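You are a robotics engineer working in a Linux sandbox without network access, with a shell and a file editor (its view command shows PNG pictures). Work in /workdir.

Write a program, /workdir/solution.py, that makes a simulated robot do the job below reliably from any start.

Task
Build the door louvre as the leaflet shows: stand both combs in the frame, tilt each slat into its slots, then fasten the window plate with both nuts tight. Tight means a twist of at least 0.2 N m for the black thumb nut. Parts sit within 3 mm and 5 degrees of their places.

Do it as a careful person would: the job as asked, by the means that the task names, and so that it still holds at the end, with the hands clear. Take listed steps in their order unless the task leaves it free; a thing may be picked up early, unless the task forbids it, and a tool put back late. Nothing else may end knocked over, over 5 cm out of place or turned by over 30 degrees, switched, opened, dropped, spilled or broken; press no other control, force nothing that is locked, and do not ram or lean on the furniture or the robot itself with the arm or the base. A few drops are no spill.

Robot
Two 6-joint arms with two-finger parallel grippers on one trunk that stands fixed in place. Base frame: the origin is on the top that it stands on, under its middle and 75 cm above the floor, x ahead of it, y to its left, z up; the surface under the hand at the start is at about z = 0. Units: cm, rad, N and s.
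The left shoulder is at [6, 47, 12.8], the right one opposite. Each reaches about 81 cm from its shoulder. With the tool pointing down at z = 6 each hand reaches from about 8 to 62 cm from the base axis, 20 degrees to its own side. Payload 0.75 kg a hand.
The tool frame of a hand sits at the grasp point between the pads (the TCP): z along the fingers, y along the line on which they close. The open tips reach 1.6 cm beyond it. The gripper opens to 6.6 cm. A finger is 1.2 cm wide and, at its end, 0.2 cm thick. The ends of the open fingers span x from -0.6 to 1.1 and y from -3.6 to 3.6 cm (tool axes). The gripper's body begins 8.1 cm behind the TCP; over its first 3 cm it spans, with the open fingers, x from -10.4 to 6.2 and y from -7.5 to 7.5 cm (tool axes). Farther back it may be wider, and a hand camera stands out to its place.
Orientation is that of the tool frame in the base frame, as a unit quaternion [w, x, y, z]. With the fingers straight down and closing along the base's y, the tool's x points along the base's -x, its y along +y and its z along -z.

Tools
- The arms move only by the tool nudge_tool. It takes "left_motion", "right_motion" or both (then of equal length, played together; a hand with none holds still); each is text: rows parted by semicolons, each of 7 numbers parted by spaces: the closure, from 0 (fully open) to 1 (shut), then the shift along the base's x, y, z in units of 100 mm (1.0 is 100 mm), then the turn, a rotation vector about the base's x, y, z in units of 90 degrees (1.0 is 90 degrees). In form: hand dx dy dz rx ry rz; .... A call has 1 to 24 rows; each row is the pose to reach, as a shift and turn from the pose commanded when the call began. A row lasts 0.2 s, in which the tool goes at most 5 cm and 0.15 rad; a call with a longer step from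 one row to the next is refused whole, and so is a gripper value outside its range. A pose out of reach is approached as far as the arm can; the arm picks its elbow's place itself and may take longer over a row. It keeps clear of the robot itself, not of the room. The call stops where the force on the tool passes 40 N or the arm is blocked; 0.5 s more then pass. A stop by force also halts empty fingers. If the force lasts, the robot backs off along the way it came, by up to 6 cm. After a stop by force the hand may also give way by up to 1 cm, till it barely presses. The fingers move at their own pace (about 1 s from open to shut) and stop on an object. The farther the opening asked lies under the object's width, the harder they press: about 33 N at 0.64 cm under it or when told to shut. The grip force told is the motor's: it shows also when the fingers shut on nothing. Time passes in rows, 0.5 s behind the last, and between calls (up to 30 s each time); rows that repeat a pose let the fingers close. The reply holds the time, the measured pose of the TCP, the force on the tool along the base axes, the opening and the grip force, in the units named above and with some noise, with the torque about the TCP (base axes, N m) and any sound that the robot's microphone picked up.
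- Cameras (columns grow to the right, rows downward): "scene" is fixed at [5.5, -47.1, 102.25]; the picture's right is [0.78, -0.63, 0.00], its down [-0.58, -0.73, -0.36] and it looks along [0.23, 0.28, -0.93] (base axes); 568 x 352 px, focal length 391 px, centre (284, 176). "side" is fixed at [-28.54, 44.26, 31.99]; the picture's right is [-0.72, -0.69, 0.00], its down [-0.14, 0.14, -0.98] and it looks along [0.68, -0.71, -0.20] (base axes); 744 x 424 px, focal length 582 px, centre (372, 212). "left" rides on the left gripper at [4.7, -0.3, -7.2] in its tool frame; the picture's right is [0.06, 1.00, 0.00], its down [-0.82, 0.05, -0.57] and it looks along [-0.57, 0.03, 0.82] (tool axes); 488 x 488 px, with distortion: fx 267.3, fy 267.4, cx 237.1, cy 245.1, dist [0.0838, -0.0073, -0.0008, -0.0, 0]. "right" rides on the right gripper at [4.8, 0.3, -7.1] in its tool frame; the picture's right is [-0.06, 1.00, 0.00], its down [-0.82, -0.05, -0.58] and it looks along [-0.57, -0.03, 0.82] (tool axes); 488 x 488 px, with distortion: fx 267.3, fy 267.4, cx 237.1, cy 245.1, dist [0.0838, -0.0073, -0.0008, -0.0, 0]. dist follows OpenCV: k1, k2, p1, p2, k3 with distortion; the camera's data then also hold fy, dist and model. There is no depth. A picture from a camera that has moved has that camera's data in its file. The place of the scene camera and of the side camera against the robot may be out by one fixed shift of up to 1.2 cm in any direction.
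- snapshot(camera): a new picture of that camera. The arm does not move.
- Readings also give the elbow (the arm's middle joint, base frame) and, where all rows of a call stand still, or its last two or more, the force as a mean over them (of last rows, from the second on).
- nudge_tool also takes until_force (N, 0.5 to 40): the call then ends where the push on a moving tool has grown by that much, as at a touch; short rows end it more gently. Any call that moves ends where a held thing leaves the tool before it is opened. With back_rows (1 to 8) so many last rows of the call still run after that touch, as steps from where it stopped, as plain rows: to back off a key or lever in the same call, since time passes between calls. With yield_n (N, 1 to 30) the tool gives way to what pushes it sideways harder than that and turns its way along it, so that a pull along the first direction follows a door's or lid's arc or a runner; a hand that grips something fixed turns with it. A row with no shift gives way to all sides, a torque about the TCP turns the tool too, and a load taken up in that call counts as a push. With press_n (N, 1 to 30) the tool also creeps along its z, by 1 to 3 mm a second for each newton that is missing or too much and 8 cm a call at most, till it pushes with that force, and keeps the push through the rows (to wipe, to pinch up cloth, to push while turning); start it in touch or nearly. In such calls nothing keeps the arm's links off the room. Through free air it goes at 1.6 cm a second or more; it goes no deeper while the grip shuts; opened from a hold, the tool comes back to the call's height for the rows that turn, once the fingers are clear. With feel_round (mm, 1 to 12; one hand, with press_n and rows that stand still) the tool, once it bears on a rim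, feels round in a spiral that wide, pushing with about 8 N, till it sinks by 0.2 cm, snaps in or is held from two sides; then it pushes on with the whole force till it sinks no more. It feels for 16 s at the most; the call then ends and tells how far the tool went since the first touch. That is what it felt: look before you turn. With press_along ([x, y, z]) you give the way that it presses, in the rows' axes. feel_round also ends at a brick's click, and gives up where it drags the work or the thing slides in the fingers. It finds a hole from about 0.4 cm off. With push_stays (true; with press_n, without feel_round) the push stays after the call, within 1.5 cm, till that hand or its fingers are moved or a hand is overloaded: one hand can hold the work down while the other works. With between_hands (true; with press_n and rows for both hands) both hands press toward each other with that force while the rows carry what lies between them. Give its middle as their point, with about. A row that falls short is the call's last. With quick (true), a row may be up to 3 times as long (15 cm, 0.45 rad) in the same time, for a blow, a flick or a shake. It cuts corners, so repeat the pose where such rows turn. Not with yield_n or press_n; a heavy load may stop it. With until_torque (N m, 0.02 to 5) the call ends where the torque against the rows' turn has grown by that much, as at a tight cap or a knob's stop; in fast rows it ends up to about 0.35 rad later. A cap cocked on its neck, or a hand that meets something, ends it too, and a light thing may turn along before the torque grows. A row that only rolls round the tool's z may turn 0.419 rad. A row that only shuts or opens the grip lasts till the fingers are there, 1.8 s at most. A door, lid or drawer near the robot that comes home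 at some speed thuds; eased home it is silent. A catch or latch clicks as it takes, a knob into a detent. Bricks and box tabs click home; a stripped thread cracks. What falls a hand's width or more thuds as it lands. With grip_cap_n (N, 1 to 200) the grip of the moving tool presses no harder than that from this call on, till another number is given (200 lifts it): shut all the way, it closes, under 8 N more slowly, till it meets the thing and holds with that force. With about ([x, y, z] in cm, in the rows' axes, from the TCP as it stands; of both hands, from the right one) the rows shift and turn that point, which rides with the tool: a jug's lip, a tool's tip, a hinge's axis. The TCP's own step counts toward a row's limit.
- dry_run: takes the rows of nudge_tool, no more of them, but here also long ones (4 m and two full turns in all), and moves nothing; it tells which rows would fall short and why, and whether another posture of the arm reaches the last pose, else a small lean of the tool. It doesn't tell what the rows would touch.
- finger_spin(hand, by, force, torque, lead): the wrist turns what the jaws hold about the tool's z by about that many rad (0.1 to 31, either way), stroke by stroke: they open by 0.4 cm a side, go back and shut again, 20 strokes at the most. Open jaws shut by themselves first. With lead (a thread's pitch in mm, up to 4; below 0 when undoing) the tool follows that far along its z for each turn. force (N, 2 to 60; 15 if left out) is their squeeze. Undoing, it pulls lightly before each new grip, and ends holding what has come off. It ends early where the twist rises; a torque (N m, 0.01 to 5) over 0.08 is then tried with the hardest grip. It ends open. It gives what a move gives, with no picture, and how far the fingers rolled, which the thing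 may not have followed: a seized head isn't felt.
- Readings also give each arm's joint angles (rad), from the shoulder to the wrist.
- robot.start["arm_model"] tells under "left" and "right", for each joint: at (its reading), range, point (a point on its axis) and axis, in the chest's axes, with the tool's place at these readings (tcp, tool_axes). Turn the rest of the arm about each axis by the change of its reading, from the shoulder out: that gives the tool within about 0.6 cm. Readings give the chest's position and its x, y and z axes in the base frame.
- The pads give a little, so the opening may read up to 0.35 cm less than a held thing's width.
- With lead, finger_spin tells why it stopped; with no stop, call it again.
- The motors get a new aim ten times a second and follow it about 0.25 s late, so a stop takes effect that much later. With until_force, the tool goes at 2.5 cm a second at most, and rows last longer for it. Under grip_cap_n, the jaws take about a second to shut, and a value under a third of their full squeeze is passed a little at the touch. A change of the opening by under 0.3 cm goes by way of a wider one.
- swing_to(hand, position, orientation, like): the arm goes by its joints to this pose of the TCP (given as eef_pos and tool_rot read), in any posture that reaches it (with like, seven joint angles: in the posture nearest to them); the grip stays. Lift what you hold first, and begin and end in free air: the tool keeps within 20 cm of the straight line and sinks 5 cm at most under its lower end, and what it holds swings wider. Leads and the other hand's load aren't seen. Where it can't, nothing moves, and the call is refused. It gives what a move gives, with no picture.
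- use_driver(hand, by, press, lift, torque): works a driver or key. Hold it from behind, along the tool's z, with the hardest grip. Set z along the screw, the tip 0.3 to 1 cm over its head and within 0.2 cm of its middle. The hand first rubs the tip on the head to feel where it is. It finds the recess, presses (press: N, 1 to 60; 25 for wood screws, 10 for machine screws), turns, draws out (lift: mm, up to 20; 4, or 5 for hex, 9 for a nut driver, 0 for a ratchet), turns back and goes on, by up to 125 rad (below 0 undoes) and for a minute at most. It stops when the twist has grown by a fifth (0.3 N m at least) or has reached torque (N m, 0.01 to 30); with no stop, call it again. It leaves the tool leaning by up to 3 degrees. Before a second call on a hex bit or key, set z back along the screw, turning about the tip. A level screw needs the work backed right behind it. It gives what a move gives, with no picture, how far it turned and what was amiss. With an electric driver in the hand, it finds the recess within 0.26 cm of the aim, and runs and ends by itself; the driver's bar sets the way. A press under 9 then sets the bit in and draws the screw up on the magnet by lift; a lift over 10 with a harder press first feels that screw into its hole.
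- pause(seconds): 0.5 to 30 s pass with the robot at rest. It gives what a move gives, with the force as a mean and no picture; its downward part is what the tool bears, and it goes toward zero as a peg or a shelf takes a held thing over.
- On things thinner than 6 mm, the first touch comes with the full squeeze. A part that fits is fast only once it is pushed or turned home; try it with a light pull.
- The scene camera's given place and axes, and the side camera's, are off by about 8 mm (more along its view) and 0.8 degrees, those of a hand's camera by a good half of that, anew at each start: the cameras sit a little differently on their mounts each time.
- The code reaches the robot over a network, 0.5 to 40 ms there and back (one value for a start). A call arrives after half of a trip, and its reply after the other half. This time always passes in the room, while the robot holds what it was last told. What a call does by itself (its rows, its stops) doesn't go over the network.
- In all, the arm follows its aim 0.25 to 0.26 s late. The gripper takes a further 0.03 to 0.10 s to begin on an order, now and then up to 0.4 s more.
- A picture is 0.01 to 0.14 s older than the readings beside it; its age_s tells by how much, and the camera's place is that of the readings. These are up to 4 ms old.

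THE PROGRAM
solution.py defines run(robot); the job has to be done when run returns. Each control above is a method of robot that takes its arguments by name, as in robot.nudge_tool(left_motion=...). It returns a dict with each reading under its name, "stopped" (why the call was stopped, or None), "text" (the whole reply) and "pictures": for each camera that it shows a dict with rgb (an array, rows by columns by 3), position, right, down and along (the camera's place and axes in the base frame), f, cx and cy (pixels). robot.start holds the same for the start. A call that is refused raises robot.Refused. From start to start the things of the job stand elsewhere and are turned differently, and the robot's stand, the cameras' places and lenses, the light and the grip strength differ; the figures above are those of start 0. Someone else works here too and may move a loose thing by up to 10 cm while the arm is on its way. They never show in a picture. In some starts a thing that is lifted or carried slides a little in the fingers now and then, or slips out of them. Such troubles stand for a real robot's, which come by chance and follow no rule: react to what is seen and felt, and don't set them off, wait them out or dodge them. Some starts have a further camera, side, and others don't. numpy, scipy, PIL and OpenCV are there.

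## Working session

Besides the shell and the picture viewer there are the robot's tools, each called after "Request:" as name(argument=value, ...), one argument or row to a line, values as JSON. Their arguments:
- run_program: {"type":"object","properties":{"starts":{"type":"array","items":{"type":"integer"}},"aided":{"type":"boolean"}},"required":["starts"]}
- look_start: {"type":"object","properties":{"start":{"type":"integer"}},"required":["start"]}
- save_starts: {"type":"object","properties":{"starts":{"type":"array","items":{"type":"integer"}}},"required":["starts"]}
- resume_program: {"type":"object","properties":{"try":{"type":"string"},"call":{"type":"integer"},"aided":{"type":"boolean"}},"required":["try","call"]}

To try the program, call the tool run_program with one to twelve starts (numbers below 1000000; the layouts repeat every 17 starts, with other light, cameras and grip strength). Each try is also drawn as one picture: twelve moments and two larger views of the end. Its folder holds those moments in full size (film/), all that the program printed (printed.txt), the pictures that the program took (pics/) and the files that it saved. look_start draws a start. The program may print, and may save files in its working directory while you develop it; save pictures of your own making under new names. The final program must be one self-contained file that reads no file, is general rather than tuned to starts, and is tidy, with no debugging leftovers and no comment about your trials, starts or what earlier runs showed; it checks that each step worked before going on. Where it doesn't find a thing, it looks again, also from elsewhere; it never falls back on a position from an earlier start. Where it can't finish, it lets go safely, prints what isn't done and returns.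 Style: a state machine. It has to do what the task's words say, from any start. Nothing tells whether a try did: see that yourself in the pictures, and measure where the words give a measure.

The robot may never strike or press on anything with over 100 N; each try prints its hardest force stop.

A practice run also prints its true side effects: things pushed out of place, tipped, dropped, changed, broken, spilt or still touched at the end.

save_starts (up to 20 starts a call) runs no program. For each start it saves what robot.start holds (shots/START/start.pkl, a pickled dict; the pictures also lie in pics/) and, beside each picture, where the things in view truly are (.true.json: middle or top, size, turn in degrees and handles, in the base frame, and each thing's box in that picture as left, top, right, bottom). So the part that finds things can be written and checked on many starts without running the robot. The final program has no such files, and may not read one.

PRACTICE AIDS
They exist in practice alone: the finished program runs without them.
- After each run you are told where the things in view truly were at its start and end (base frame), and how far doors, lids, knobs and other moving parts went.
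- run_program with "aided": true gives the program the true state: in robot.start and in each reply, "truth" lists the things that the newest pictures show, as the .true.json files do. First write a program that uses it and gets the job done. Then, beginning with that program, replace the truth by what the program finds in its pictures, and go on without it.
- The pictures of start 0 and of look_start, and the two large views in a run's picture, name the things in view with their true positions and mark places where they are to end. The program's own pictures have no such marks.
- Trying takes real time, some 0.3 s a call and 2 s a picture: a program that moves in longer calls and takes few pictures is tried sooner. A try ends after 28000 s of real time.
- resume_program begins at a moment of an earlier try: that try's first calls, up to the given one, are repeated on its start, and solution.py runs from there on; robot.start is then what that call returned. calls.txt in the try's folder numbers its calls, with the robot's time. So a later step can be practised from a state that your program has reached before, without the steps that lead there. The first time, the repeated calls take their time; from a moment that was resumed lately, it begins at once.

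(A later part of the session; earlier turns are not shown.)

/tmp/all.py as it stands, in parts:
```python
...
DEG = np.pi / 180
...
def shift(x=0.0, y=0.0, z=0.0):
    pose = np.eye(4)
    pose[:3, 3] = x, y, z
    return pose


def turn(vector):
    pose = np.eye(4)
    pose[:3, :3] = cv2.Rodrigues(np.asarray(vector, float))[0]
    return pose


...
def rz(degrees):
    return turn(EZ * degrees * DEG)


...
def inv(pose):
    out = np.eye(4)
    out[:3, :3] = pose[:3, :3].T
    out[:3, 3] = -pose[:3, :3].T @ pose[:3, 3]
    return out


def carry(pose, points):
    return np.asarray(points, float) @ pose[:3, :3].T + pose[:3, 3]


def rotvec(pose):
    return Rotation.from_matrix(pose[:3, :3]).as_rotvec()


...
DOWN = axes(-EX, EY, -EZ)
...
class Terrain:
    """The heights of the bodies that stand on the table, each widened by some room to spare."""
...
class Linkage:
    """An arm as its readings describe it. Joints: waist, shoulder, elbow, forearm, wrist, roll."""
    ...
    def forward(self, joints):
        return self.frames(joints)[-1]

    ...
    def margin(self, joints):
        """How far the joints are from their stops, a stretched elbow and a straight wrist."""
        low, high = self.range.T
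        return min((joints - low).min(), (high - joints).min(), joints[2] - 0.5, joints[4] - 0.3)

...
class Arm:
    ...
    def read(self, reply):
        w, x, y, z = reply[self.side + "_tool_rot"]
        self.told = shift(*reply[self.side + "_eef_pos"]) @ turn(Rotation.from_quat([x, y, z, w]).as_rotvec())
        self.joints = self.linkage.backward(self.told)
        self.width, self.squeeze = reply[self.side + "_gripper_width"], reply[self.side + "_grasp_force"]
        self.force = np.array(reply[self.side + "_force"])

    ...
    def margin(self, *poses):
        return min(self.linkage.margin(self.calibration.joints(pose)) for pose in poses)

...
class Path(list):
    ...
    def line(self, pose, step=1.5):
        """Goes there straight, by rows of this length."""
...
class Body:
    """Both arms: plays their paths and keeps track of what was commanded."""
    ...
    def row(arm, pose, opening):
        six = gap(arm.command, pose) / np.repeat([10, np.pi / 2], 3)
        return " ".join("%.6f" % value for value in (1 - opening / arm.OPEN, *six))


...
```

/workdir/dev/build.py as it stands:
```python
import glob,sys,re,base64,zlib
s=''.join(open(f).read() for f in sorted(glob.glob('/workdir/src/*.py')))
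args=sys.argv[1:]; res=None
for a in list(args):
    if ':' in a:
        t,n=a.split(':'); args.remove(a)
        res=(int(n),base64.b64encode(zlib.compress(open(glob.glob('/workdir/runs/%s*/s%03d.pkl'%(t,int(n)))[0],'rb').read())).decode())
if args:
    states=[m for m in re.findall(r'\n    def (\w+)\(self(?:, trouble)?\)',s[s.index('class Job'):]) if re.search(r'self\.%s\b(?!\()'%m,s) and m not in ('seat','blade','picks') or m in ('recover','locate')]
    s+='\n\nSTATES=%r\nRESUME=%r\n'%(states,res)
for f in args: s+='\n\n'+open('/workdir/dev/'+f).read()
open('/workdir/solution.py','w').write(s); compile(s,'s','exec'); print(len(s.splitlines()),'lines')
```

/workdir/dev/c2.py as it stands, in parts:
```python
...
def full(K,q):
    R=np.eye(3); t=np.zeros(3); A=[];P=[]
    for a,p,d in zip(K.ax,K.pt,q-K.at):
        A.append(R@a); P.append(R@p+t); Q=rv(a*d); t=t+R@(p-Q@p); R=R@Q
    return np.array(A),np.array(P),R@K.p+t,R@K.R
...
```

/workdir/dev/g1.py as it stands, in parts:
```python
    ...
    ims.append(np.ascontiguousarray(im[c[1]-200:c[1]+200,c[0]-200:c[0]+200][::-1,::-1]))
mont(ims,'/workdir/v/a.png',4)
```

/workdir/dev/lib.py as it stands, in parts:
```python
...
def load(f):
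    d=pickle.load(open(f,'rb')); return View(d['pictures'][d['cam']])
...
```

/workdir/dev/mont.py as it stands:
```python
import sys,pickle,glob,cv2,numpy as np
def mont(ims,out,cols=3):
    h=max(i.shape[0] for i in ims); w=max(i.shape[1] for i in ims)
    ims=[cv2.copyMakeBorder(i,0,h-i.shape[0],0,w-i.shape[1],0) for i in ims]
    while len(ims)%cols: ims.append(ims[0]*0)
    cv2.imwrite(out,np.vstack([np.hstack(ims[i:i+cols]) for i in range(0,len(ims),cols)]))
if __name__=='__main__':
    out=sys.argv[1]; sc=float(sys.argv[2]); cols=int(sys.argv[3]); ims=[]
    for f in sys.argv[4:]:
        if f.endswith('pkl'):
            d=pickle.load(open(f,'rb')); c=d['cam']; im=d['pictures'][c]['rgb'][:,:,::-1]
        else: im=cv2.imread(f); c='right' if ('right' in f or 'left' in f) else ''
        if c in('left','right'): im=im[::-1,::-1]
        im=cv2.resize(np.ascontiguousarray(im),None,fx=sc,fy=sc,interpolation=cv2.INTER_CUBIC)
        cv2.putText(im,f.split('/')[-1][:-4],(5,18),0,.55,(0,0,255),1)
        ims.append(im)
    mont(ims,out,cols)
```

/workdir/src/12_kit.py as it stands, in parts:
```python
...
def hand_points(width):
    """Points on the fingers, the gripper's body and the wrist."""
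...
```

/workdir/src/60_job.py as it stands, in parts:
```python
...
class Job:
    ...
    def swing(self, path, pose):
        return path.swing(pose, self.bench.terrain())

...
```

```bash
cd /workdir/runs; sed -n '/== lay/,$p' 013_start12/printed.txt | cut -c1-260 | grep -v "move  l" | head -75
```

```text
== lay call 18 t 23 real 40 steps left 3
  19  26.3 move  r [-0.18 -0.06 -0.25 -0.41  0.64  0.21] F [-2.3 -2.8 -2.7] w 2.16
  20       look  r 0.92 698 [ 0.08  0.02  0.03  0.08 -0.05  0.02]
           frame           [-0.02 -0.04 -0.01 -0.01 -0.   -0.03] tot [-0.02 -0.04 -0.01 -0.01 -0.   -0.03]
           meas    0.88 114 [-0.03 -0.02  0.    0.39 -0.21 -0.12]
  21  27.7 move  r [ 0.01 -0.02 -0.03  0.15  0.19 -0.12] F [ 0.3 -0.2 -0.5] w 2.16
  22       look  r 0.95 708 [-0.04  0.04 -0.02  0.07 -0.01 -0.05]
           frame           [ 0.04  0.01  0.01 -0.   -0.01 -0.02] tot [ 0.02 -0.03 -0.   -0.01 -0.01 -0.05]
           meas    0.91 119 [ 0.02  0.02  0.12 -0.4   0.39 -0.16]
  23  29.2 move  r [-0.09  0.03 -0.12  0.41  0.32 -0.22] F [ 0.7 -0.4 -0.9] w 2.16
  24  30.3 move  r [ 0.04  0.04  0.05 -0.13 -0.09 -0.13] F [ 0.1  0.2 -1.7] w 2.16
  25  35.7 push  r [ 0.07  0.14 -0.1   0.19 -0.08 -0.02] F [ 2.1  1.5 -3. ] w 2.16
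  26  37.1 push  r [ 0.04 -0.03  0.12  0.29 -0.31  0.01] F [-3.1 -3.7  6.5] w 2.16
  27  39.3 grip  r [-0.    0.01 -0.    0.   -0.   -0.  ] F [ 0.  -0.6 -0.1] w 3.24
  28  40.4 push  r [ 0.2   0.21  0.25  0.28 -0.51  0.19] F [-0.4 -0.2 -1.9] w 3.24
== check call 28 t 40 real 70 steps left 3
  29  43.7 move  r [ 0.14  0.14  0.26  0.15 -0.67  0.39] F [-0.7 -0.3 -0.9] w 6.54
  30       look  r 0.95 434 [ 0.01 -0.03  0.   -0.04 -0.02 -0.1 ]
           frame           [-0.01  0.   -0.   -0.   -0.03  0.06] tot [ 0.01 -0.03 -0.01 -0.01 -0.04  0.01]
           meas    0.92 294 [-0.01 -0.08  0.01  0.29 -0.02  0.02]
           meas    0.78 251 [-0.27  0.14 -0.19  2.98 -2.04 -0.3 ]
           meas    0.85 272 [ 0.15  0.02 -0.42  1.43  2.74  0.03]
           meas    0.74 237 [-0.18  0.24 -0.6   3.84  0.42 -0.18]
   TRUTH small window plate [ 0.1 -5.   0. ] 90.0 0   seen [ 0.08 -0.01  0.01  0.02  0.29  0.02]
== done call 30 t 44 real 75 steps left 3
== choose call 30 t 44 real 75 steps left 2
== search call 30 t 44 real 75 steps left 2
  31  46.0 move  r [ 0.05  0.14 -0.01  0.26  0.18 -0.02] F [1.3 2.3 0.9] w 6.54
  32       look  r 0.91 1352 [ 0.08 -0.03 -0.09 -0.22 -0.03 -0.11]
           find    ['0.92 [ 17.5 -29.9   1. ] 0', '0.79 [ 17.5 -29.8   1.1] 3', '0.58 [ 35.6 -27.4   2.4] 47', '0.46 [ 40.  -29.4   7.2] 133']
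== pick call 32 t 46 real 81 steps left 2
  33  51.7 move  r [ 0.16  0.03  0.   -0.01 -0.04  0.13] F [0.8 1.  1.2] w 6.54
  34       look  r 0.85 797 [-0.04 -0.    0.04 -0.02  0.05 -0.12]
           find    ['0.92 [ 17.4 -29.9   1. ] 0', '0.86 [ 17.4 -29.9   0.9] 1', '0.47 [ 32.5 -21.4   4. ] 27', '0.45 [ 41.5 -45.4   2.5] 151']
  SAYS 35 nudge_tool right hand out of reach, approached as far as the arm can: row 2 (row 2: the arm would meet the robot's body; short by 0.3 cm and 0.0 rad) | stopped= None
  35  56.0 move  r [-0.08 -0.13  3.78 -0.06  0.15 -0.1 ] F [ 0.7 -0.1  1. ] w 3.84
Setback in pick: the right hand fell short
== recover call 35 t 56 real 94 steps left 2
  36  56.8 grip  r [-0.01 -0.01 -0.03 -0.11  0.11  0.  ] F [1.  0.2 1.8] w 3.84
  37  58.4 push  r [ 0.02  0.05  4.03  0.09 -0.24 -0.27] F [ 0.2  0.2 -1.8] w 3.84
== pick call 37 t 58 real 96 steps left 2
  38  60.0 move  r [-0.1  -0.12  4.02 -0.18  0.17  0.  ] F [ 0.2 -0.1  1. ] w 6.54
Setback in pick: the right hand fell short
== recover call 38 t 60 real 98 steps left 2
== search call 38 t 60 real 98 steps left 2
  39  61.4 move  r [-0.09 -0.11  4.12  0.44 -0.42 -0.1 ] F [ 0.5  1.  -0.6] w 6.54
Setback in search: the right hand fell short
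== recover call 39 t 61 real 99 steps left 2
== search call 39 t 61 real 99 steps left 2
  40  62.7 move  r [-0.15 -0.2   3.82 -0.15  0.5  -0.26] F [0.5 1.5 0.4] w 6.54
Setback in search: the right hand fell short
== recover call 40 t 63 real 100 steps left 2
== search call 40 t 63 real 100 steps left 2
  41  63.9 move  r [-0.05 -0.06  3.84 -0.27  0.57 -0.19] F [ 1.3 -0.6  1.6] w 6.54
Setback in search: the right hand fell short
== give_up call 41 t 64 real 102 steps left 2
== finish call 41 t 64 real 102 steps left 2
  42  65.8 move  r [-0.06  0.14  4.11  0.19  0.23  0.06] F [-0.7  1.  -0.7] w 6.54
Setback in finish: the right hand fell short
== give_up call 42 t 66 real 103 steps left 2
== finish call 42 t 66 real 103 steps left 2
  43  66.8 move  r [-0.12  0.08  4.1   0.18  0.58  0.05] F [0.1 0.1 0.8] w 6.54
Setback in finish: the right hand fell short
== give_up call 43 t 67 real 104 steps left 2
== finish call 43 t 67 real 104 steps left 2
  44  67.8 move  r [-0.08  0.    3.94  0.18  0.58 -0.05] F [-0.7  0.8  2. ] w 6.54
Setback in finish: the right hand fell short
Not done: 2 x thumb nut
END 44 67.8 104.9572069644928
```

```bash
cd /workdir/runs; sed -n '/== done/,$p' 013_start8/printed.txt | cut -c1-260 | grep -v "move  l" | head -90
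```

```text
== done call 29 t 41 real 67 steps left 3
== choose call 29 t 41 real 67 steps left 2
== search call 29 t 41 real 67 steps left 2
  30  43.0 move  r [ 0.27 -0.08  0.06 -0.47 -0.07  0.25] F [1.6 2.2 1.3] w 6.55
  31       look  r 0.94 1326 [ 0.11 -0.07 -0.06 -0.16 -0.19 -0.01]
           find    ['0.87 [ 17.9 -14.8   1. ] 0', '0.69 [ 35.6 -26.4   2.3] 47', '0.67 [ 46.7 -10.7   7.3] 32', '0.66 [ 18.  -14.7   0.5] 179']
== pick call 31 t 43 real 75 steps left 2
  32  48.4 move  r [-0.13 -0.01 -0.13  0.04  0.26 -0.16] F [0.1 0.3 1.4] w 6.55
  33       look  r 0.90 837 [ 0.06 -0.05 -0.04 -0.14  0.01 -0.06]
           find    ['0.94 [ 17.9 -14.8   1. ] 0', '0.88 [ 17.9 -14.8   1.1] 2', '0.52 [ 35.5 -25.3   2.5] 27', '0.43 [ 38.2 -26.4   7.4] 18']
  34  53.6 move  r [-0.16 -0.03  0.01  0.21  0.05 -0.34] F [0.5 1.1 1.6] w 3.86
  35  54.7 move  r [-0.15 -0.07 -0.01 -0.01  0.04  0.  ] F [-0.3  0.4  1.5] w 3.86
  36  55.9 move  r [-0.07  0.09  0.1  -0.01 -0.08  0.12] F [-0.1  0.2  1.4] w 3.86
  37  56.8 grip  r [ 0.02 -0.01 -0.11  0.11  0.   -0.  ] F [-0.1  1.5  5.3] w 2.42
  38  58.1 move  r [ 0.09  0.13  0.1   0.06 -0.01  0.17] F [-0.8  0.3 -1.7] w 2.42
== carry_on call 38 t 58 real 94 steps left 2
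== thread call 38 t 58 real 94 steps left 2
  39  60.1 move  r [ 0.13  0.11  0.25  0.26  0.14 -0.17] F [-3.5 -1.9 -1.6] w 2.42
  40       look  r 0.93 475 [ 0.01  0.1   0.    0.22 -0.04 -0.  ]
           frame           [ 0.    0.    0.03 -0.01  0.16 -0.02] tot [ 0.03 -0.    0.01 -0.02  0.13 -0.03]
           meas    0.88 37 [ 0.03  0.08 -0.07 -0.78  0.11  0.  ]
  41  61.6 move  r [-0.15 -0.03 -0.19 -0.21  0.11 -0.  ] F [1.3 1.  0.3] w 2.42
  42  62.7 move  r [-0.01 -0.02 -0.22 -0.2  -0.12  0.11] F [-1.5  0.8  0.5] w 2.42
  43  63.9 move  r [-0.01  0.01 -0.08  0.13  0.12 -0.11] F [0.3 0.2 1.1] w 2.42
  44  69.2 push  r [ 0.16  0.2  -0.3  -0.08 -0.34 -0.25] F [ 6.1  6.2 -1.7] w 2.42
  45  69.9 push  r [-0.05  0.    0.16  0.14 -0.22 -0.14] F [-3.1 -3.2  0.4] w 2.42
== tighten call 45 t 70 real 114 steps left 2
  46  71.1 grip  r [-0.01 -0.    0.   -0.12  0.22  0.  ] F [-3.9 -2.1 -0.4] w 3.53
  47  72.2 push  r [-0.1  -0.02 -0.26 -0.35  0.46 -0.03] F [ 1.7 -0.4 -0.7] w 3.53
== check call 47 t 72 real 117 steps left 2
  48  73.4 move  r [-0.14 -0.   -0.17 -0.22  0.44  0.11] F [2.9 3.5 0.1] w 6.6
  49       look  r 0.93 812 [-0.04 -0.04  0.07 -0.1   0.07  0.08]
           frame           [-0.01 -0.01  0.03 -0.   -0.06  0.14] tot [ 0.02 -0.01  0.05 -0.02  0.07  0.11]
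           meas    0.82 55 [ 0.01 -0.01  0.51 -0.04  0.   -0.  ]
           meas    0.82 55 [-0.01 -0.01 -0.16 -0.03  0.04 -0.  ]
   TRUTH black thumb nut [-0.1  0.   0.4] -139.0 0   seen [ 0.01 -0.01  0.51 -0.04  0.    0.  ]
== regrip call 49 t 73 real 119 steps left 2
== done call 49 t 73 real 119 steps left 2
== choose call 49 t 73 real 119 steps left 1
== search call 49 t 73 real 119 steps left 1
  50  75.3 move  r [-0.16 -0.05  0.07  0.19 -0.23  0.02] F [1.5 2.3 0.5] w 6.6
  51       look  r 0.90 1305 [-0.05 -0.02 -0.01  0.02  0.05 -0.01]
           find    ['0.68 [ 46.6 -10.7   7.3] 32', '0.67 [ 35.7 -26.5   2.4] 40', '0.62 [ 46.5 -10.7   7.3] 147', '0.54 [ 40.2 -28.2   7.4] 34']
  52  80.0 move  r [ 0.15 -0.    0.07 -0.15 -0.15  0.02] F [0.9 2.4 0.5] w 6.6
  53       look  r 0.88 1349 [-0.07 -0.03 -0.02 -0.03  0.04 -0.03]
           find    ['0.48 [ 44.6 -12.    7.2] 29', '0.44 [ 44.6 -12.2   7.5] 139', '0.26 [ 35.2 -15.4   7.5] 142']
  54  84.6 move  r [ 0.08 -0.07 -0.08  0.02  0.28 -0.09] F [-1.6 -1.3 -1.3] w 6.6
  55       look  r 0.96 1208 [-0.03 -0.01  0.04 -0.01  0.15  0.03]
           find    ['0.48 [ 42.9 -18.4   7.6] 132', '0.47 [ 53.3 -27.7   4.1] 94', '0.44 [ 42.4 -32.    7.4] 63', '0.43 [ 42.4 -18.4   7.3] 49']
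  56  90.5 move  r [-0.21  0.03  0.09  0.18 -0.31  0.27] F [-1.1 -3.3 -0.9] w 6.6
  57       look  r 0.91 1234 [ 0.05 -0.05  0.02 -0.04 -0.1   0.03]
           find    ['0.87 [19.9  3.4  1.3] 90', '0.66 [20.   3.4  1.2] 124', '0.64 [ 39.1 -15.6   7.2] 146', '0.54 [ 39.2 -15.8   7.3] 31']
== pick call 57 t 90 real 149 steps left 1
  SAYS 58 nudge_tool right hand out of reach, approached as far as the arm can: row 7 (row 7: the arm would meet the robot's body; short by 0.9 cm and 0.052 rad) | stopped= None
  58  96.3 move  r [ 0.73 -1.09  0.98 -1.34  7.07 -1.82] F [-0.2 -4.3  0.3] w 6.6
  59       look  r 0.82 799 [ 0.13  0.01  0.15 -0.16 -0.11  0.03]
           find    ['0.42 [18.8  3.6  1.4] 31', '0.27 [26.6 -3.9  2.5] 139', '0.26 [22.   3.5  1.3] 26', '0.19 [ 24.9 -14.    3.9] 11']
Setback in pick: the part is not where it was
== recover call 59 t 96 real 160 steps left 1
== search call 59 t 96 real 160 steps left 1
  SAYS 60 nudge_tool right hand out of reach, approached as far as the arm can: row 1 (row 1: the arm would meet the robot's body; short by 0.4 cm and 0.017 rad) | stopped= None
  60 101.9 move  r [ -3.38  -0.38 -10.7    1.08 -43.62 -19.68] F [ 0.8 -1.   0.6] w 6.6
Setback in search: the right hand fell short
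== recover call 60 t 102 real 164 steps left 1
== search call 60 t 102 real 164 steps left 1
  SAYS 61 nudge_tool right hand out of reach, approached as far as the arm can: row 1 (row 1: the arm would meet the robot's body; short by 1.8 cm and 0.14 rad) | stopped= None
  61 102.7 move  r [ -3.38  -0.47 -10.72 -10.09 -42.25   8.87] F [ 0.1 -0.3  0. ] w 6.6
Setback in search: the right hand fell short
== recover call 61 t 103 real 165 steps left 1
== search call 61 t 103 real 165 steps left 1
  SAYS 62 nudge_tool right hand out of reach, approached as far as the arm can: row 1 (row 1: the arm would meet the robot's body; short by 2.2 cm and 0.14 rad) | stopped= None
  62 103.5 move  r [ -3.38  -0.4  -10.73  -4.49 -43.18  -5.41] F [0.2 0.9 0.4] w 6.6
Setback in search: the right hand fell short
== recover call 62 t 104 real 166 steps left 1
== search call 62 t 104 real 166 steps left 1
  SAYS 63 nudge_tool right hand out of reach, approached as far as the arm can: row 1 (row 1: the arm would meet the robot's body; short by 2.2 cm and 0.14 rad) | stopped= None
  63 104.4 move  r [ -3.39  -0.34 -10.74   1.08 -43.62 -19.68] F [-0.4 -0.2  0.7] w 6.6
Setback in search: the right hand fell short
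== give_up call 63 t 104 real 168 steps left 1
== finish call 63 t 104 real 168 steps left 1
  SAYS 64 nudge_tool right hand out of reach, approached as far as the arm can: row 1 (row 1: the arm would meet the robot's body; short by 1.8 cm and 0.14 rad) | stopped= None
  64 105.3 move  r [ -9.34  50.35 -10.74  -4.6  -43.18  -5.41] F [-0.4 -0.2 -0.2] w 6.6
Setback in finish: the right hand fell short
== give_up call 64 t 105 real 169 steps left 1
== finish call 64 t 105 real 169 steps left 1
  SAYS 65 nudge_tool right hand out of reach, approached as far as the arm can: row 1 (row 1: the arm would meet the robot's body; short by 4.8 cm and 0.07 rad) | stopped= None
  SAYS 66 nudge_tool right hand out of reach, approached as far as the arm can: row 1 (row 1: the arm would meet the robot's body; short by 2.1 cm and 0.035 rad) | stopped= None
  66 106.8 move  r [-10.88  48.74 -11.57  -3.39 -42.88  -5.36] F [-0.1  3.4 -1.1] w 6.6
Setback in finish: the right hand fell short
== give_up call 66 t 107 real 171 steps left 1
```

```bash
cd /workdir/runs; for s in 13 1; do echo START $s; sed -n '/== done/,$p' 013_start$s/printed.txt | cut -c1-200 | grep  "find\|==\|Setb\|SAYS\|look" | grep -v "look  " | head -60; done
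```

```text
START 13
== done call 29 t 41 real 69 steps left 3
== choose call 29 t 41 real 69 steps left 2
== search call 29 t 41 real 69 steps left 2
           find    ['0.92 [20.5 -9.6  1.1] 27', '0.90 [20.5 -9.7  1.2] 27', '0.87 [20.5 -4.4  1.3] 50', '0.72 [ 35.5 -25.2   2.5] 48']
== pick call 31 t 43 real 77 steps left 2
           find    ['0.87 [20.8 -9.7  1.1] 26', '0.79 [20.8 -9.7  1.1] 27', '0.26 [33.8 -6.7  4. ] 18', '0.25 [33.8 -6.7  4. ] 18']
== carry_on call 36 t 57 real 97 steps left 2
== thread call 36 t 57 real 97 steps left 2
== tighten call 43 t 69 real 116 steps left 2
== check call 45 t 71 real 119 steps left 2
== regrip call 47 t 72 real 121 steps left 2
== done call 47 t 72 real 121 steps left 2
== choose call 47 t 72 real 121 steps left 1
== pick call 47 t 72 real 121 steps left 1
  SAYS 48 nudge_tool right hand out of reach, approached as far as the arm can: row 9 (row 9: the arm would meet the robot's body; short by 1.3 cm and 0.052 rad) | stopped= None
           find    ['0.46 [ 22.  -17.7   2.5] 17', '0.43 [39.7  4.2  1.7] 179', '0.31 [23.6  4.8  2.5] 18', '0.28 [ 22.1 -17.6   2.5] 20']
Setback in pick: the part is not where it was
== recover call 49 t 75 real 130 steps left 1
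== search call 49 t 75 real 130 steps left 1
           find    ['0.89 [20.4 -4.4  1.3] 49', '0.86 [20.4 -4.4  1.3] 49', '0.69 [ 35.4 -24.6   2.5] 48', '0.64 [20.3 -4.5  2.4] 52']
           find    ['0.87 [20.5 -4.3  1.3] 50', '0.74 [20.5 -4.3  1.3] 48', '0.18 [ 31.3 -21.5   3.9] 132', '-0.02 [ 33.1 -22.8   2.4] 36']
           find    ['0.62 [53.2 -5.3  4.2] 41', '0.48 [53.1 -5.2  3.9] 135', '0.45 [ 43.1 -17.8   7.6] 52', '0.35 [ 42.9 -17.9   7.3] 134']
           find    ['0.62 [ 45.2 -11.6   7.6] 34', '0.61 [ 39.2 -30.2   7.4] 141', '0.56 [ 35.7 -29.8   2.5] 135', '0.51 [ 35.4 -29.8   2.5] 52']
           find    ['0.34 [ 42.9 -27.6   7.3] 133', '0.32 [ 52.  -12.    3.9] 35', '0.20 [ 51.9 -12.1   3.9] 140', '0.16 [46.3 -9.3  4.1] 122']
           find    []
           find    []
           find    ['0.42 [50.9 -2.7  2.2] 131', '0.35 [51.1 -2.7  2.5] 58', '0.33 [46.9 20.   1.3] 47', '0.26 [51.9 -2.7  1.3] 58']
           find    ['0.47 [ 41.1 -15.9   7.6] 58', '0.41 [ 44.9 -16.3   7.3] 121', '0.34 [ 51.2 -22.5   1.4] 61', '0.29 [ 51.  -22.6   1.3] 73']
           find    ['0.41 [42.7 20.2  1.3] 84', '0.33 [42.7 20.2  1.3] 95']
           find    ['0.78 [ 41.6 -43.3   2.6] 38', '0.72 [ 41.8 -43.2   2.5] 35', '0.67 [ 41.6 -51.4   2.6] 38', '0.66 [ 41.8 -51.5   2.5] 35']
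== pick call 71 t 133 real 220 steps left 1
           find    ['0.39 [ 38.8 -38.7   7.4] 99', '0.39 [ 45.5 -38.8   7.3] 74', '0.18 [ 48.7 -36.6   2.5] 89', '0.14 [ 48.6 -36.8   2.4] 86']
Setback in pick: the part is not where it was
== recover call 73 t 139 real 231 steps left 1
== search call 73 t 139 real 231 steps left 1
           find    ['0.42 [ 52.4 -40.3   4.1] 54', '0.39 [ 44.6 -33.6   7.4] 65', '0.36 [ 37.6 -38.3   7.4] 98', '0.33 [ 52.5 -40.3   3.9] 35']
           find    ['0.46 [ 44.2 -38.6   7.4] 67', '0.37 [ 48.6 -36.5   2.5] 90', '0.18 [ 48.6 -36.5   2.5] 90']
           find    ['0.32 [ 35.9 -36.8   2.5] 72', '0.31 [ 52.7 -40.8   2.4] 137', '0.29 [ 52.7 -40.8   2.5] 42', '0.20 [ 54.5 -41.3   7.4] 88']
           find    ['0.20 [ 44.5 -15.6   7.5] 64', '0.17 [ 46.8 -28.4   7.4] 101']
           find    ['0.51 [ 42.5 -20.8   7.3] 51', '0.47 [ 35.9 -23.5   2.6] 68', '0.46 [ 35.9 -23.5   2.4] 111', '0.35 [ 42.6 -20.7   7.3] 133']
           find    ['0.73 [ 41.8 -51.4   2.5] 35', '0.72 [ 41.5 -51.4   2.6] 38', '0.72 [ 41.6 -43.2   2.6] 38', '0.64 [ 41.7 -43.2   2.5] 141']
           find    ['0.26 [ 41.2 -71.2   1.3] 80', '0.09 [ 54.9 -71.2   1.2] 98', '0.06 [ 41.2 -71.2   1.3] 99']
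           find    ['0.35 [ 46.8 -71.3   1.3] 81', '0.23 [ 34.1 -71.3   1.3] 80', '0.10 [ 44.  -71.3   1.3] 99', '0.08 [ 40.8 -71.3   1.3] 99']
Setback in search: the right hand fell short
== recover call 90 t 192 real 310 steps left 1
== search call 90 t 192 real 310 steps left 1
           find    ['0.39 [ 35.9 -36.9   2.5] 87', '0.38 [ 54.8 -40.1   7.4] 135', '0.25 [ 52.1 -35.8   4. ] 45', '0.08 [ 35.9 -37.    2.5] 92']
           find    ['0.37 [ 42.8 -38.7   7.5] 63']
           find    ['0.34 [ 51.6 -40.3   3.8] 34', '0.30 [ 51.3 -40.    4. ] 51', '0.24 [ 36.  -36.8   2.5] 70']
           find    ['0.47 [ 51.4 -25.1   1.4] 60', '0.39 [ 45.  -15.9   7.6] 55', '0.27 [ 42.1 -15.7   7.4] 57']
           find    ['0.44 [ 42.6 -31.8   7.3] 133', '0.29 [ 42.5 -31.8   7.3] 50', '0.25 [ 51.9 -12.2   3.8] 36', '0.19 [ 51.8 -12.2   3.8] 133']
           find    ['0.73 [ 41.5 -43.2   2.5] 38', '0.69 [ 41.8 -43.2   2.5] 35', '0.69 [ 41.5 -46.3   2.6] 37', '0.68 [ 41.8 -46.3   2.5] 34']
           find    ['0.27 [ 56.4 -72.1   1.4] 81', '0.19 [ 41.8 -72.1   1.4] 81', '0.03 [ 41.8 -72.1   1.3] 98']
           find    ['0.33 [ 37.9 -71.1   1.3] 81', '0.28 [ 49.5 -72.1   1.3] 82', '0.26 [ 45.8 -72.1   1.4] 81', '0.09 [ 45.8 -72.1   1.4] 97']
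Setback in search: the right hand fell short
== recover call 107 t 235 real 378 steps left 1
== search call 107 t 235 real 378 steps left 1
           find    ['0.40 [ 45.4 -38.6   7.5] 67', '0.36 [ 54.8 -40.5   7.3] 131', '0.35 [ 36.8 -38.5   7.5] 64', '0.30 [ 54.7 -40.5   7.4] 57']
           find    ['0.31 [ 54.7 -63.7   1.6] 56', '0.31 [ 48.8 -36.5   2.5] 69', '0.25 [ 46.4 -38.6   7.3] 119', '0.22 [ 48.6 -36.4   2.5] 90']
           find    ['0.41 [ 52.7 -26.9   3.8] 132', '0.32 [ 51.6 -40.7   3.8] 33', '0.31 [ 52.6 -26.8   4. ] 46', '0.31 [ 48.9 -30.    7.7] 59']
START 1
== done call 29 t 41 real 67 steps left 3
== choose call 29 t 41 real 67 steps left 2
== search call 29 t 41 real 67 steps left 2
           find    ['1.03 [ 15.3 -24.5   1. ] 0', '0.97 [ 15.3 -24.5   1. ] 0', '0.89 [20.4 -0.9  1.3] 22', '0.88 [20.4 -0.9  1.3] 22']
== pick call 31 t 43 real 76 steps left 2
           find    ['0.89 [ 15.3 -24.5   1. ] 0', '0.79 [ 15.3 -24.5   1.1] 3', '0.54 [ 32.4 -24.1   3.9] 25', '0.46 [ 32.2 -24.1   3.9] 151']
== carry_on call 38 t 59 real 95 steps left 2
== thread call 38 t 59 real 95 steps left 2
Setback in thread: the nut did not go over the stud
== recover call 46 t 73 real 119 steps left 2
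== carry_on call 46 t 73 real 119 steps left 2
== thread call 46 t 73 real 119 steps left 2
== tighten call 52 t 82 real 136 steps left 2
== check call 54 t 84 real 138 steps left 2
== regrip call 56 t 86 real 141 steps left 2
== done call 56 t 86 real 141 steps left 2
== choose call 56 t 86 real 141 steps left 1
== pick call 56 t 86 real 141 steps left 1
           find    ['0.56 [20.2 -0.8  1.5] 35', '0.53 [20.2 -0.8  1.4] 33', '0.53 [ 35.1 -17.5   2.3] 23', '0.41 [ 35.1 -17.5   2.4] 23']
Setback in pick: the part is not where it was
== recover call 58 t 88 real 149 steps left 1
== search call 58 t 88 real 149 steps left 1
           find    ['0.79 [20.3 -0.8  1.1] 15', '0.75 [20.3 -0.8  1.2] 7', '0.62 [ 35.2 -20.4   2.4] 57', '0.58 [ 33.7 -18.8   4.2] 49']
           find    ['0.85 [20.4 -0.9  1.3] 34', '0.79 [20.2 -0.9  1. ] 0', '0.55 [20.8 -0.8  2.5] 68', '0.08 [ 40.2 -10.4   7.4] 92']
           find    ['0.44 [53.  -7.4  3.9] 139', '0.31 [ 42.5 -18.    7.4] 51', '0.21 [ 42.6 -18.1   7.4] 131', '0.19 [53.3 -7.2  4. ] 23']
           find    ['0.13 [33.1 20.2  1.2] 95']
           find    []
           find    ['0.53 [ 39.6 -31.6   7.4] 23', '0.52 [20.3 -1.5  1.4] 26', '0.49 [20.3 -1.9  1.3] 48', '0.48 [ 35.7 -31.    2.5] 135']
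           find    ['0.43 [ 39.7 -15.8   7.4] 60', '0.40 [49.5 -7.7  1. ] 131', '0.38 [48.1 -8.9  2.4] 130', '0.34 [ 42.4 -28.7   7.3] 50']
           find    ['0.53 [47.3 19.7  1.5] 46', '0.46 [47.4 19.6  1.3] 138', '0.35 [ 53.2 -12.7   7.4] 137', '0.17 [ 53.2 -12.7   7.5] 124']
           find    ['0.48 [42.9 20.3  1.3] 88']
           find    ['0.48 [ 44.7 -15.9   7.6] 57', '0.32 [ 40.  -15.9   7.5] 61', '0.26 [42.6 -9.2  4. ] 125', '0.24 [42.9 -8.5  2.7] 86']
           find    ['0.74 [ 41.7 -51.5   2.5] 39', '0.71 [ 41.8 -43.2   2.6] 38', '0.71 [ 42.  -51.5   2.5] 35', '0.67 [ 42.  -43.2   2.5] 35']
== pick call 80 t 146 real 242 steps left 1
           find    []
Setback in pick: the part is not where it was
== recover call 82 t 153 real 249 steps left 1
== search call 82 t 153 real 249 steps left 1
           find    ['0.33 [ 45.9 -38.7   7.3] 56', '0.21 [ 40.5 -38.9   7.3] 57', '0.08 [ 40.5 -38.8   7.2] 122', '-0.21 [ 49.6 -34.8   1.3] 90']
           find    ['0.28 [ 46.2 -38.4   7.5] 70', '0.07 [ 48.6 -36.8   2.5] 50', '0.03 [ 48.8 -36.6   2.5] 136']
           find    ['0.24 [ 42.1 -34.    7.4] 49', '0.12 [ 42.2 -33.9   7.3] 130', '0.09 [ 42.1 -43.1   2.5] 56']
           find    ['0.33 [ 56.4 -71.1   1.3] 81', '0.29 [ 44.4 -71.1   1.3] 80', '0.28 [ 39.8 -71.1   1.3] 80', '0.06 [ 44.4 -71.1   1.3] 99']
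           find    ['0.39 [ 46.6 -70.9   1.3] 85', '0.39 [ 37.3 -70.9   1.3] 86', '0.38 [ 43.1 -70.9   1.3] 87', '0.07 [ 32.7 -71.    1.3] 99']
           find    ['0.80 [ 41.7 -51.3   2.6] 38', '0.79 [ 41.8 -43.1   2.6] 38', '0.73 [ 42.  -51.4   2.5] 35', '0.71 [ 42.  -43.    2.5] 36']
== pick call 94 t 183 real 301 steps left 1
           find    ['0.28 [ 36.2 -36.5   2.5] 90', '0.19 [ 41.6 -38.6   7.4] 115', '0.09 [ 36.2 -36.6   2.5] 89']
Setback in pick: the part is not where it was
== recover call 96 t 189 real 311 steps left 1
== search call 96 t 189 real 311 steps left 1
           find    ['0.53 [ 44.9 -38.5   7.4] 80', '0.49 [ 44.9 -38.4   7.3] 101', '0.47 [ 36.9 -38.5   7.4] 80', '0.37 [ 36.9 -38.4   7.4] 98']
           find    ['0.51 [ 46.4 -38.5   7.5] 65', '0.47 [ 42.8 -38.7   7.5] 66', '0.28 [ 48.7 -36.7   2.5] 69', '0.21 [ 54.8 -41.    7.4] 101']
           find    ['0.43 [ 36.  -36.7   2.6] 71', '0.35 [ 35.5 -38.7   7.5] 89', '0.34 [ 47.7 -37.5   1.7] 179', '0.30 [ 35.2 -38.7   7.3] 73']
           find    ['0.62 [ 40.8 -33.3   7.3] 61', '0.32 [ 40.8 -33.3   7.3] 118', '0.11 [ 44.9 -15.7   7.6] 62']
           find    ['0.47 [ 43.  -17.8   7.6] 133', '-0.14 [ 51.  -36.5   2.3] 88']
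           find    ['0.70 [ 42.  -51.5   2.5] 35', '0.69 [ 42.  -51.5   2.5] 35', '0.58 [ 41.9 -43.1   2.5] 141', '0.58 [ 41.9 -43.1   2.5] 141']
           find    ['0.38 [ 56.4 -71.1   1.3] 81', '0.19 [ 41.  -72.1   1.4] 81', '0.01 [ 56.4 -71.1   1.2] 81']
           find    ['0.33 [ 38.2 -71.1   1.3] 81', '0.33 [ 32.9 -71.1   1.3] 81', '0.32 [ 42.8 -71.1   1.3] 81', '0.13 [ 28.6 -72.1   1.3] 81']
           find    ['0.73 [ 43.8 -12.2   7.1] 0', '0.53 [ 44.1 -12.    7.5] 26', '0.40 [ 35.7 -14.7   2.6] 66', '0.33 [ 35.4 -18.4   2.3] 44']
           find    ['0.37 [ 42.4 -71.8   1.3] 81', '0.30 [ 12.1 -54.7   1.3] 70', '0.04 [ 27.9 -45.6   2.5] 56']
           find    ['0.41 [ 43.8 -13.8   7.4] 32', '0.26 [52.9 -7.2  4. ] 53', '0.24 [53.2 -7.   4. ] 20', '-0.22 [ 51.7 -22.4   2.4] 91']
```

```bash
cd /workdir/dev && cat > e7.py <<'EOF'
def run(robot):
    body=Body(robot); rng=np.random.default_rng(1); out=[]; T=Terrain([],0)
    print(robot.start['arm_model']['right']['range'])
    while len(out)<500:
        arm=body.right if len(out)%5 else body.left
        sgn=1 if arm is body.right else -1
        if rng.random()<.5: p=np.array([6,-47*sgn,0])+rz(sgn*rng.uniform(-10,80))[:3,0]*rng.uniform(11,22)
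        else: p=np.array([rng.uniform(8,24),rng.uniform(-14,14),0])
        p[2]=rng.choice([2.5,3,8,14]); a=rng.uniform(0,6.28)
        pose=shift(*p)@turn(np.array([np.cos(a),np.sin(a),0])*rng.uniform(0,55)*DEG)@rz(rng.uniform(-170,170))@DOWN
        if arm.margin(pose,pose@shift(z=-6))<0.02: continue
        path=arm.path().swing(pose@shift(z=-6),T).line(pose,1.0)
        idx=np.r_[np.unique(np.linspace(0,len(path)-7,18).round().astype(int)),np.arange(len(path)-6,len(path))]
        J=[path[i][0] for i in idx]
        try: r=robot.dry_run(**{arm.side+'_motion':';'.join(Body.row(arm,arm.linkage.forward(j),6.6) for j in J)})
        except robot.Refused as e: print('REF',e); out.append(None); continue
        if len(out)<8: print({k:v for k,v in r.items() if k!='pictures'})
        out.append((arm.side,np.array(J),r['text']))
    pickle.dump(out,open('probe.pkl','wb'))
EOF
python3 build.py dbg.py e7.py
```

```text
2014 lines
```

Request:
run_program(
  starts=[2],
)

```text
start 2: the program ran to its end; ended at 24 s after 500 calls; force stops 0; side effects: none; picture: runs/014_start2/film.png
truly, at the start (base frame, cm): comb plate middle [25.0, -24.5, 2.9], turned -90.0 degrees; comb plate middle [36.2, -59.0, 2.9], turned 0.0 degrees; louvre slat middle [43.6, -6.5, 2.8], turned -90.0 degrees; louvre slat middle [29.8, -6.5, 2.8], turned -90.0 degrees; louvre slat middle [43.6, -0.3, 2.8], turned -90.0 degrees; louvre slat middle [29.8, -0.3, 2.8], turned -90.0 degrees; louvre slat middle [43.6, 5.9, 2.8], turned -90.0 degrees; louvre slat middle [29.8, 5.9, 2.8], turned -90.0 degrees; louvre slat middle [43.6, 12.1, 2.8], turned -90.0 degrees; louvre slat middle [29.8, 12.1, 2.8], turned -90.0 degrees; louvre slat middle [31.2, -24.5, 2.8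], turned 0.0 degrees; small window plate middle [36.2, -47.3, 2.8], turned 0.0 degrees; black thumb nut middle [20.2, -42.9, 0.8], turned -169.0 degrees; black thumb nut middle [18.0, -18.0, 0.8], turned -65.0 degrees; steel window plate middle [41.0, 53.0, 0.9], turned 0.0 degrees; steel window plate middle [41.0, 53.0, 0.8], turned 0.0 degrees
truly, at the end (base frame, cm): comb plate middle [25.0, -24.5, 2.9], turned -90.0 degrees; comb plate middle [36.2, -59.0, 2.9], turned 0.0 degrees; louvre slat middle [43.6, -6.5, 2.8], turned -90.0 degrees; louvre slat middle [29.8, -6.5, 2.8], turned -90.0 degrees; louvre slat middle [43.6, -0.3, 2.8], turned -90.0 degrees; louvre slat middle [29.8, -0.3, 2.8], turned -90.0 degrees; louvre slat middle [43.6, 5.9, 2.8], turned -90.0 degrees; louvre slat middle [29.8, 5.9, 2.8], turned -90.0 degrees; louvre slat middle [43.6, 12.1, 2.8], turned -90.0 degrees; louvre slat middle [29.8, 12.1, 2.8], turned -90.0 degrees; louvre slat middle [31.2, -24.5, 2.8], turned 0.0 degrees; small window plate middle [36.2, -47.3, 2.8], turned 0.0 degrees; black thumb nut middle [20.2, -42.9, 0.8], turned -169.0 degrees; black thumb nut middle [18.0, -18.0, 0.8], turned -65.0 degrees; steel window plate middle [41.0, 53.0, 0.9], turned 0.0 degrees; steel window plate middle [41.0, 53.0, 0.8], turned 0.0 degrees
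[[-3.05433, 3.05433], [-1.81514, 1.22173], [0.0, 0.0], [0.03491, 3.10669], [-3.05433, 3.05433], [-1.8326, 2.19911], [-3.05433, 3.05433]]
{'stopped': None, 'text': 'every row is in reach', 'every row is in reach': ''}
{'stopped': None, 'text': 'every row is in reach', 'every row is in reach': ''}
{'stopped': None, 'text': 'every row is in reach', 'every row is in reach': ''}
{'stopped': None, 'text': 'every row is in reach', 'every row is in reach': ''}
{'stopped': None, 'text': 'every row is in reach', 'every row is in reach': ''}
{'stopped': None, 'text': 'left hand would fall short: row 15, 16, 17, 18, 19, 20, 21, 22, 23, 24 (row 15: joint 6 at its end (1 is at the shoulder); short by 0.7 cm and 1.658 rad; no clear posture reaches the last pose from here; it does with the tool turned by [-0.017, 0.227, 0.14] rad about the base axes)', 'left hand would fall short': 'row 15, 16, 17, 18, 19, 20, 21, 22, 23, 24 (row 15: joint 6 at its end (1 is at the shoulder); short by 0.7 cm and 1.658 rad; no clear posture reaches the last pose from here; it does with the tool turned by [-0.017, 0.227, 0.14] rad about the base axes)'}
{'stopped': None, 'text': "right hand would fall short: row 12, 13, 14, 15, 16, 17, 18, 19, 20, 21, 22 (row 12: the arm would meet the robot's body; short by 0.5 cm and 0.035 rad; no clear posture reaches the last pose from here)", 'right hand would fall short': "row 12, 13, 14, 15, 16, 17, 18, 19, 20, 21, 22 (row 12: the arm would meet the robot's body; short by 0.5 cm and 0.035 rad; no clear posture reaches the last pose from here)"}
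{'stopped': None, 'text': 'every row is in reach', 'every row is in reach': ''}
```

```bash
cd /workdir/dev && cat > g4.py <<'EOF'
from lib import *
import re,collections
S=pickle.load(open('/workdir/shots/2/start.pkl','rb')); L={s:Linkage(S,s) for s in ('left','right')}
P=[p for p in pickle.load(open('/workdir/runs/014_start2/probe.pkl','rb')) if p]
print(len(P),collections.Counter((re.findall(r'\(row \d+: ([^;]*);',t) or ['ok'])[0] for _,_,t in P))
good=[];bad=[]
for side,J,t in P:
    m=re.findall(r'\(row (\d+): ([^;]*); short by ([\d.]+) cm and ([\d.]+)',t)
    n=int(m[0][0])-1 if m else len(J)
    good+=[(side,j) for j in J[max(0,n-6):n]]
    if m and 'body' in m[0][1]: bad.append((side,J[n],float(m[0][2]),float(m[0][3]),n,len(J)))
print(len(good),len(bad))
pickle.dump((good,bad),open('/tmp/gb.pkl','wb'))
hand=hand_points(6.6); cam=np.array([(x,y,z) for x in (4,8) for y in (-2.5,2.5) for z in (-6,-11)])
def feats(side,j):
    T=L[side].forward(j); pts=carry(T,hand); c=carry(T,cam)
    out=[]
    for q in (pts,c):
        b=np.hypot(q[:,0]-6,np.abs(q[:,1])-47); k=b.argmin(); m=np.hypot(q[:,0],q[:,1]); k2=m.argmin()
        out+=[b[k],q[k,2],m[k2],q[k2,2]]
    return np.r_[out,T[:3,3],j]
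G=np.array([feats(*g) for g in good]); B=np.array([feats(b[0],b[1]) for b in bad])
np.set_printoptions(precision=1)
import matplotlib; matplotlib.use('Agg'); import matplotlib.pyplot as plt
f,ax=plt.subplots(2,2,figsize=(13,10))
for a,(i,k) in zip(ax.ravel(),((0,1),(4,5),(2,3),(6,7))):
    sel=lambda A:A[(A[:,0]<A[:,2])==(i in(0,4))]
    a.plot(sel(G)[:,i],sel(G)[:,k],'g.',ms=3); a.plot(sel(B)[:,i],sel(B)[:,k],'rx'); a.set_xlim(0,22); a.grid(); a.set_title(str(i))
plt.savefig('/workdir/v/a.png')
EOF
python3 g4.py
```

```text
500 Counter({'ok': 323, "the arm would meet the robot's body": 102, 'joint 6 at its end (1 is at the shoulder)': 73, 'the arm is stretched': 2})
3000 102Traceback (most recent call last):
  File "/workdir/dev/g4.py", line 24, in <module>
    import matplotlib; matplotlib.use('Agg'); import matplotlib.pyplot as plt
    ^^^^^^^^^^^^^^^^^
ModuleNotFoundError: No module named 'matplotlib'
```

```bash
cd /workdir/dev && python3 - <<'EOF'
s=open('g4.py').read()
s=s[:s.index('import matplotlib')]+'''
ims=[]
for i,k in ((0,1),(4,5),(2,3),(6,7)):
    im=np.full((600,600,3),255,np.uint8)
    for v in range(0,30,5): cv2.line(im,(v*25,0),(v*25,600),(200,200,200)); cv2.line(im,(0,599-v*20),(600,599-v*20),(200,200,200))
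    sel=lambda A:A[(A[:,0]<A[:,2])==(i in(0,4))]
    for A,c,r in ((G,(0,160,0),1),(B,(0,0,255),3)):
        for x,y in sel(A)[:,[i,k]]: cv2.circle(im,(int(x*25),int(599-y*20)),r,c,-1)
    cv2.putText(im,['hand-base','','hand-mast','','cam-base','','cam-mast'][i],(5,20),0,.7,0); ims.append(im)
mont(ims,'/workdir/v/a.png',2)
n=0
for side,J,t in P:
    m=re.findall(r'\\(row (\\d+): joint 6',t)
    if m and n<8:
        n+=1; k=int(m[0])-1; T0=L[side].forward(J[0]); print(side,k,J[k-1],J[k],np.linalg.norm(rotvec(L[side].forward(J[k-1])@inv(T0))),np.linalg.norm(rotvec(L[side].forward(J[k])@inv(T0))),t[t.index('('):][:80])
'''
open('g4.py','w').write(s)
EOF
python3 g4.py
```

```text
500 Counter({'ok': 323, "the arm would meet the robot's body": 102, 'joint 6 at its end (1 is at the shoulder)': 73, 'the arm is stretched': 2})
3000 102
left 14 [-1.5 -0.   2.3  0.3  1.5  1.5] [-1.6 -0.   2.3  0.3  1.5  1.6] 3.0622329920452027 2.960389588987577 (row 15: joint 6 at its end (1 is at the shoulder); short by 0.7 cm and 1.658 ra
right 13 [ 1.  -0.7  2.2 -0.3  1.4 -2. ] [ 1.1 -0.7  2.3 -0.4  1.4 -2.2] 2.9673122268242094 3.0490835955423536 (row 14: joint 6 at its end (1 is at the shoulder); short by 0.2 cm and 0.785 ra
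right 13 [ 1.4  0.2  1.4 -0.3  1.8 -1.7] [ 1.5  0.2  1.4 -0.3  1.8 -1.9] 2.9993764679940518 3.013873282388443 (row 14: joint 6 at its end (1 is at the shoulder); short by 0.8 cm and 1.326 ra
right 13 [ 1.3  0.3  1.3 -0.2  1.5 -1.7] [ 1.3  0.3  1.3 -0.2  1.5 -1.9] 2.8703331500219638 3.1401189834001033 (row 14: joint 6 at its end (1 is at the shoulder); short by 0.9 cm and 1.326 ra
right 14 [ 1.1 -0.6  2.3 -0.   1.4 -1.9] [ 1.1 -0.7  2.4 -0.   1.4 -2.1] 2.8963318250794727 3.111075928728879 (row 15: joint 6 at its end (1 is at the shoulder); short by 0.5 cm and 1.065 ra
right 15 [ 1.1  0.6  0.9  0.   1.6 -2. ] [ 1.2  0.6  0.8  0.   1.6 -2.2] 3.0142889255382728 2.9948732871155967 (row 16: joint 6 at its end (1 is at the shoulder); short by 0.7 cm and 1.012 ra
right 15 [ 1.4  0.5  1.  -0.4  1.9 -1.7] [ 1.5  0.6  0.9 -0.4  2.  -1.9] 3.000397756903787 3.013891193750587 (row 16: joint 6 at its end (1 is at the shoulder); short by 1.1 cm and 1.361 ra
right 13 [ 1.4  0.1  2.  -0.7  1.1 -1.1] [ 1.5  0.1  2.  -0.7  1.1 -1.2] 2.8100598595261483 3.076093707252094 (row 14: joint 6 at its end (1 is at the shoulder); short by 1.0 cm and 1.518 ra
```

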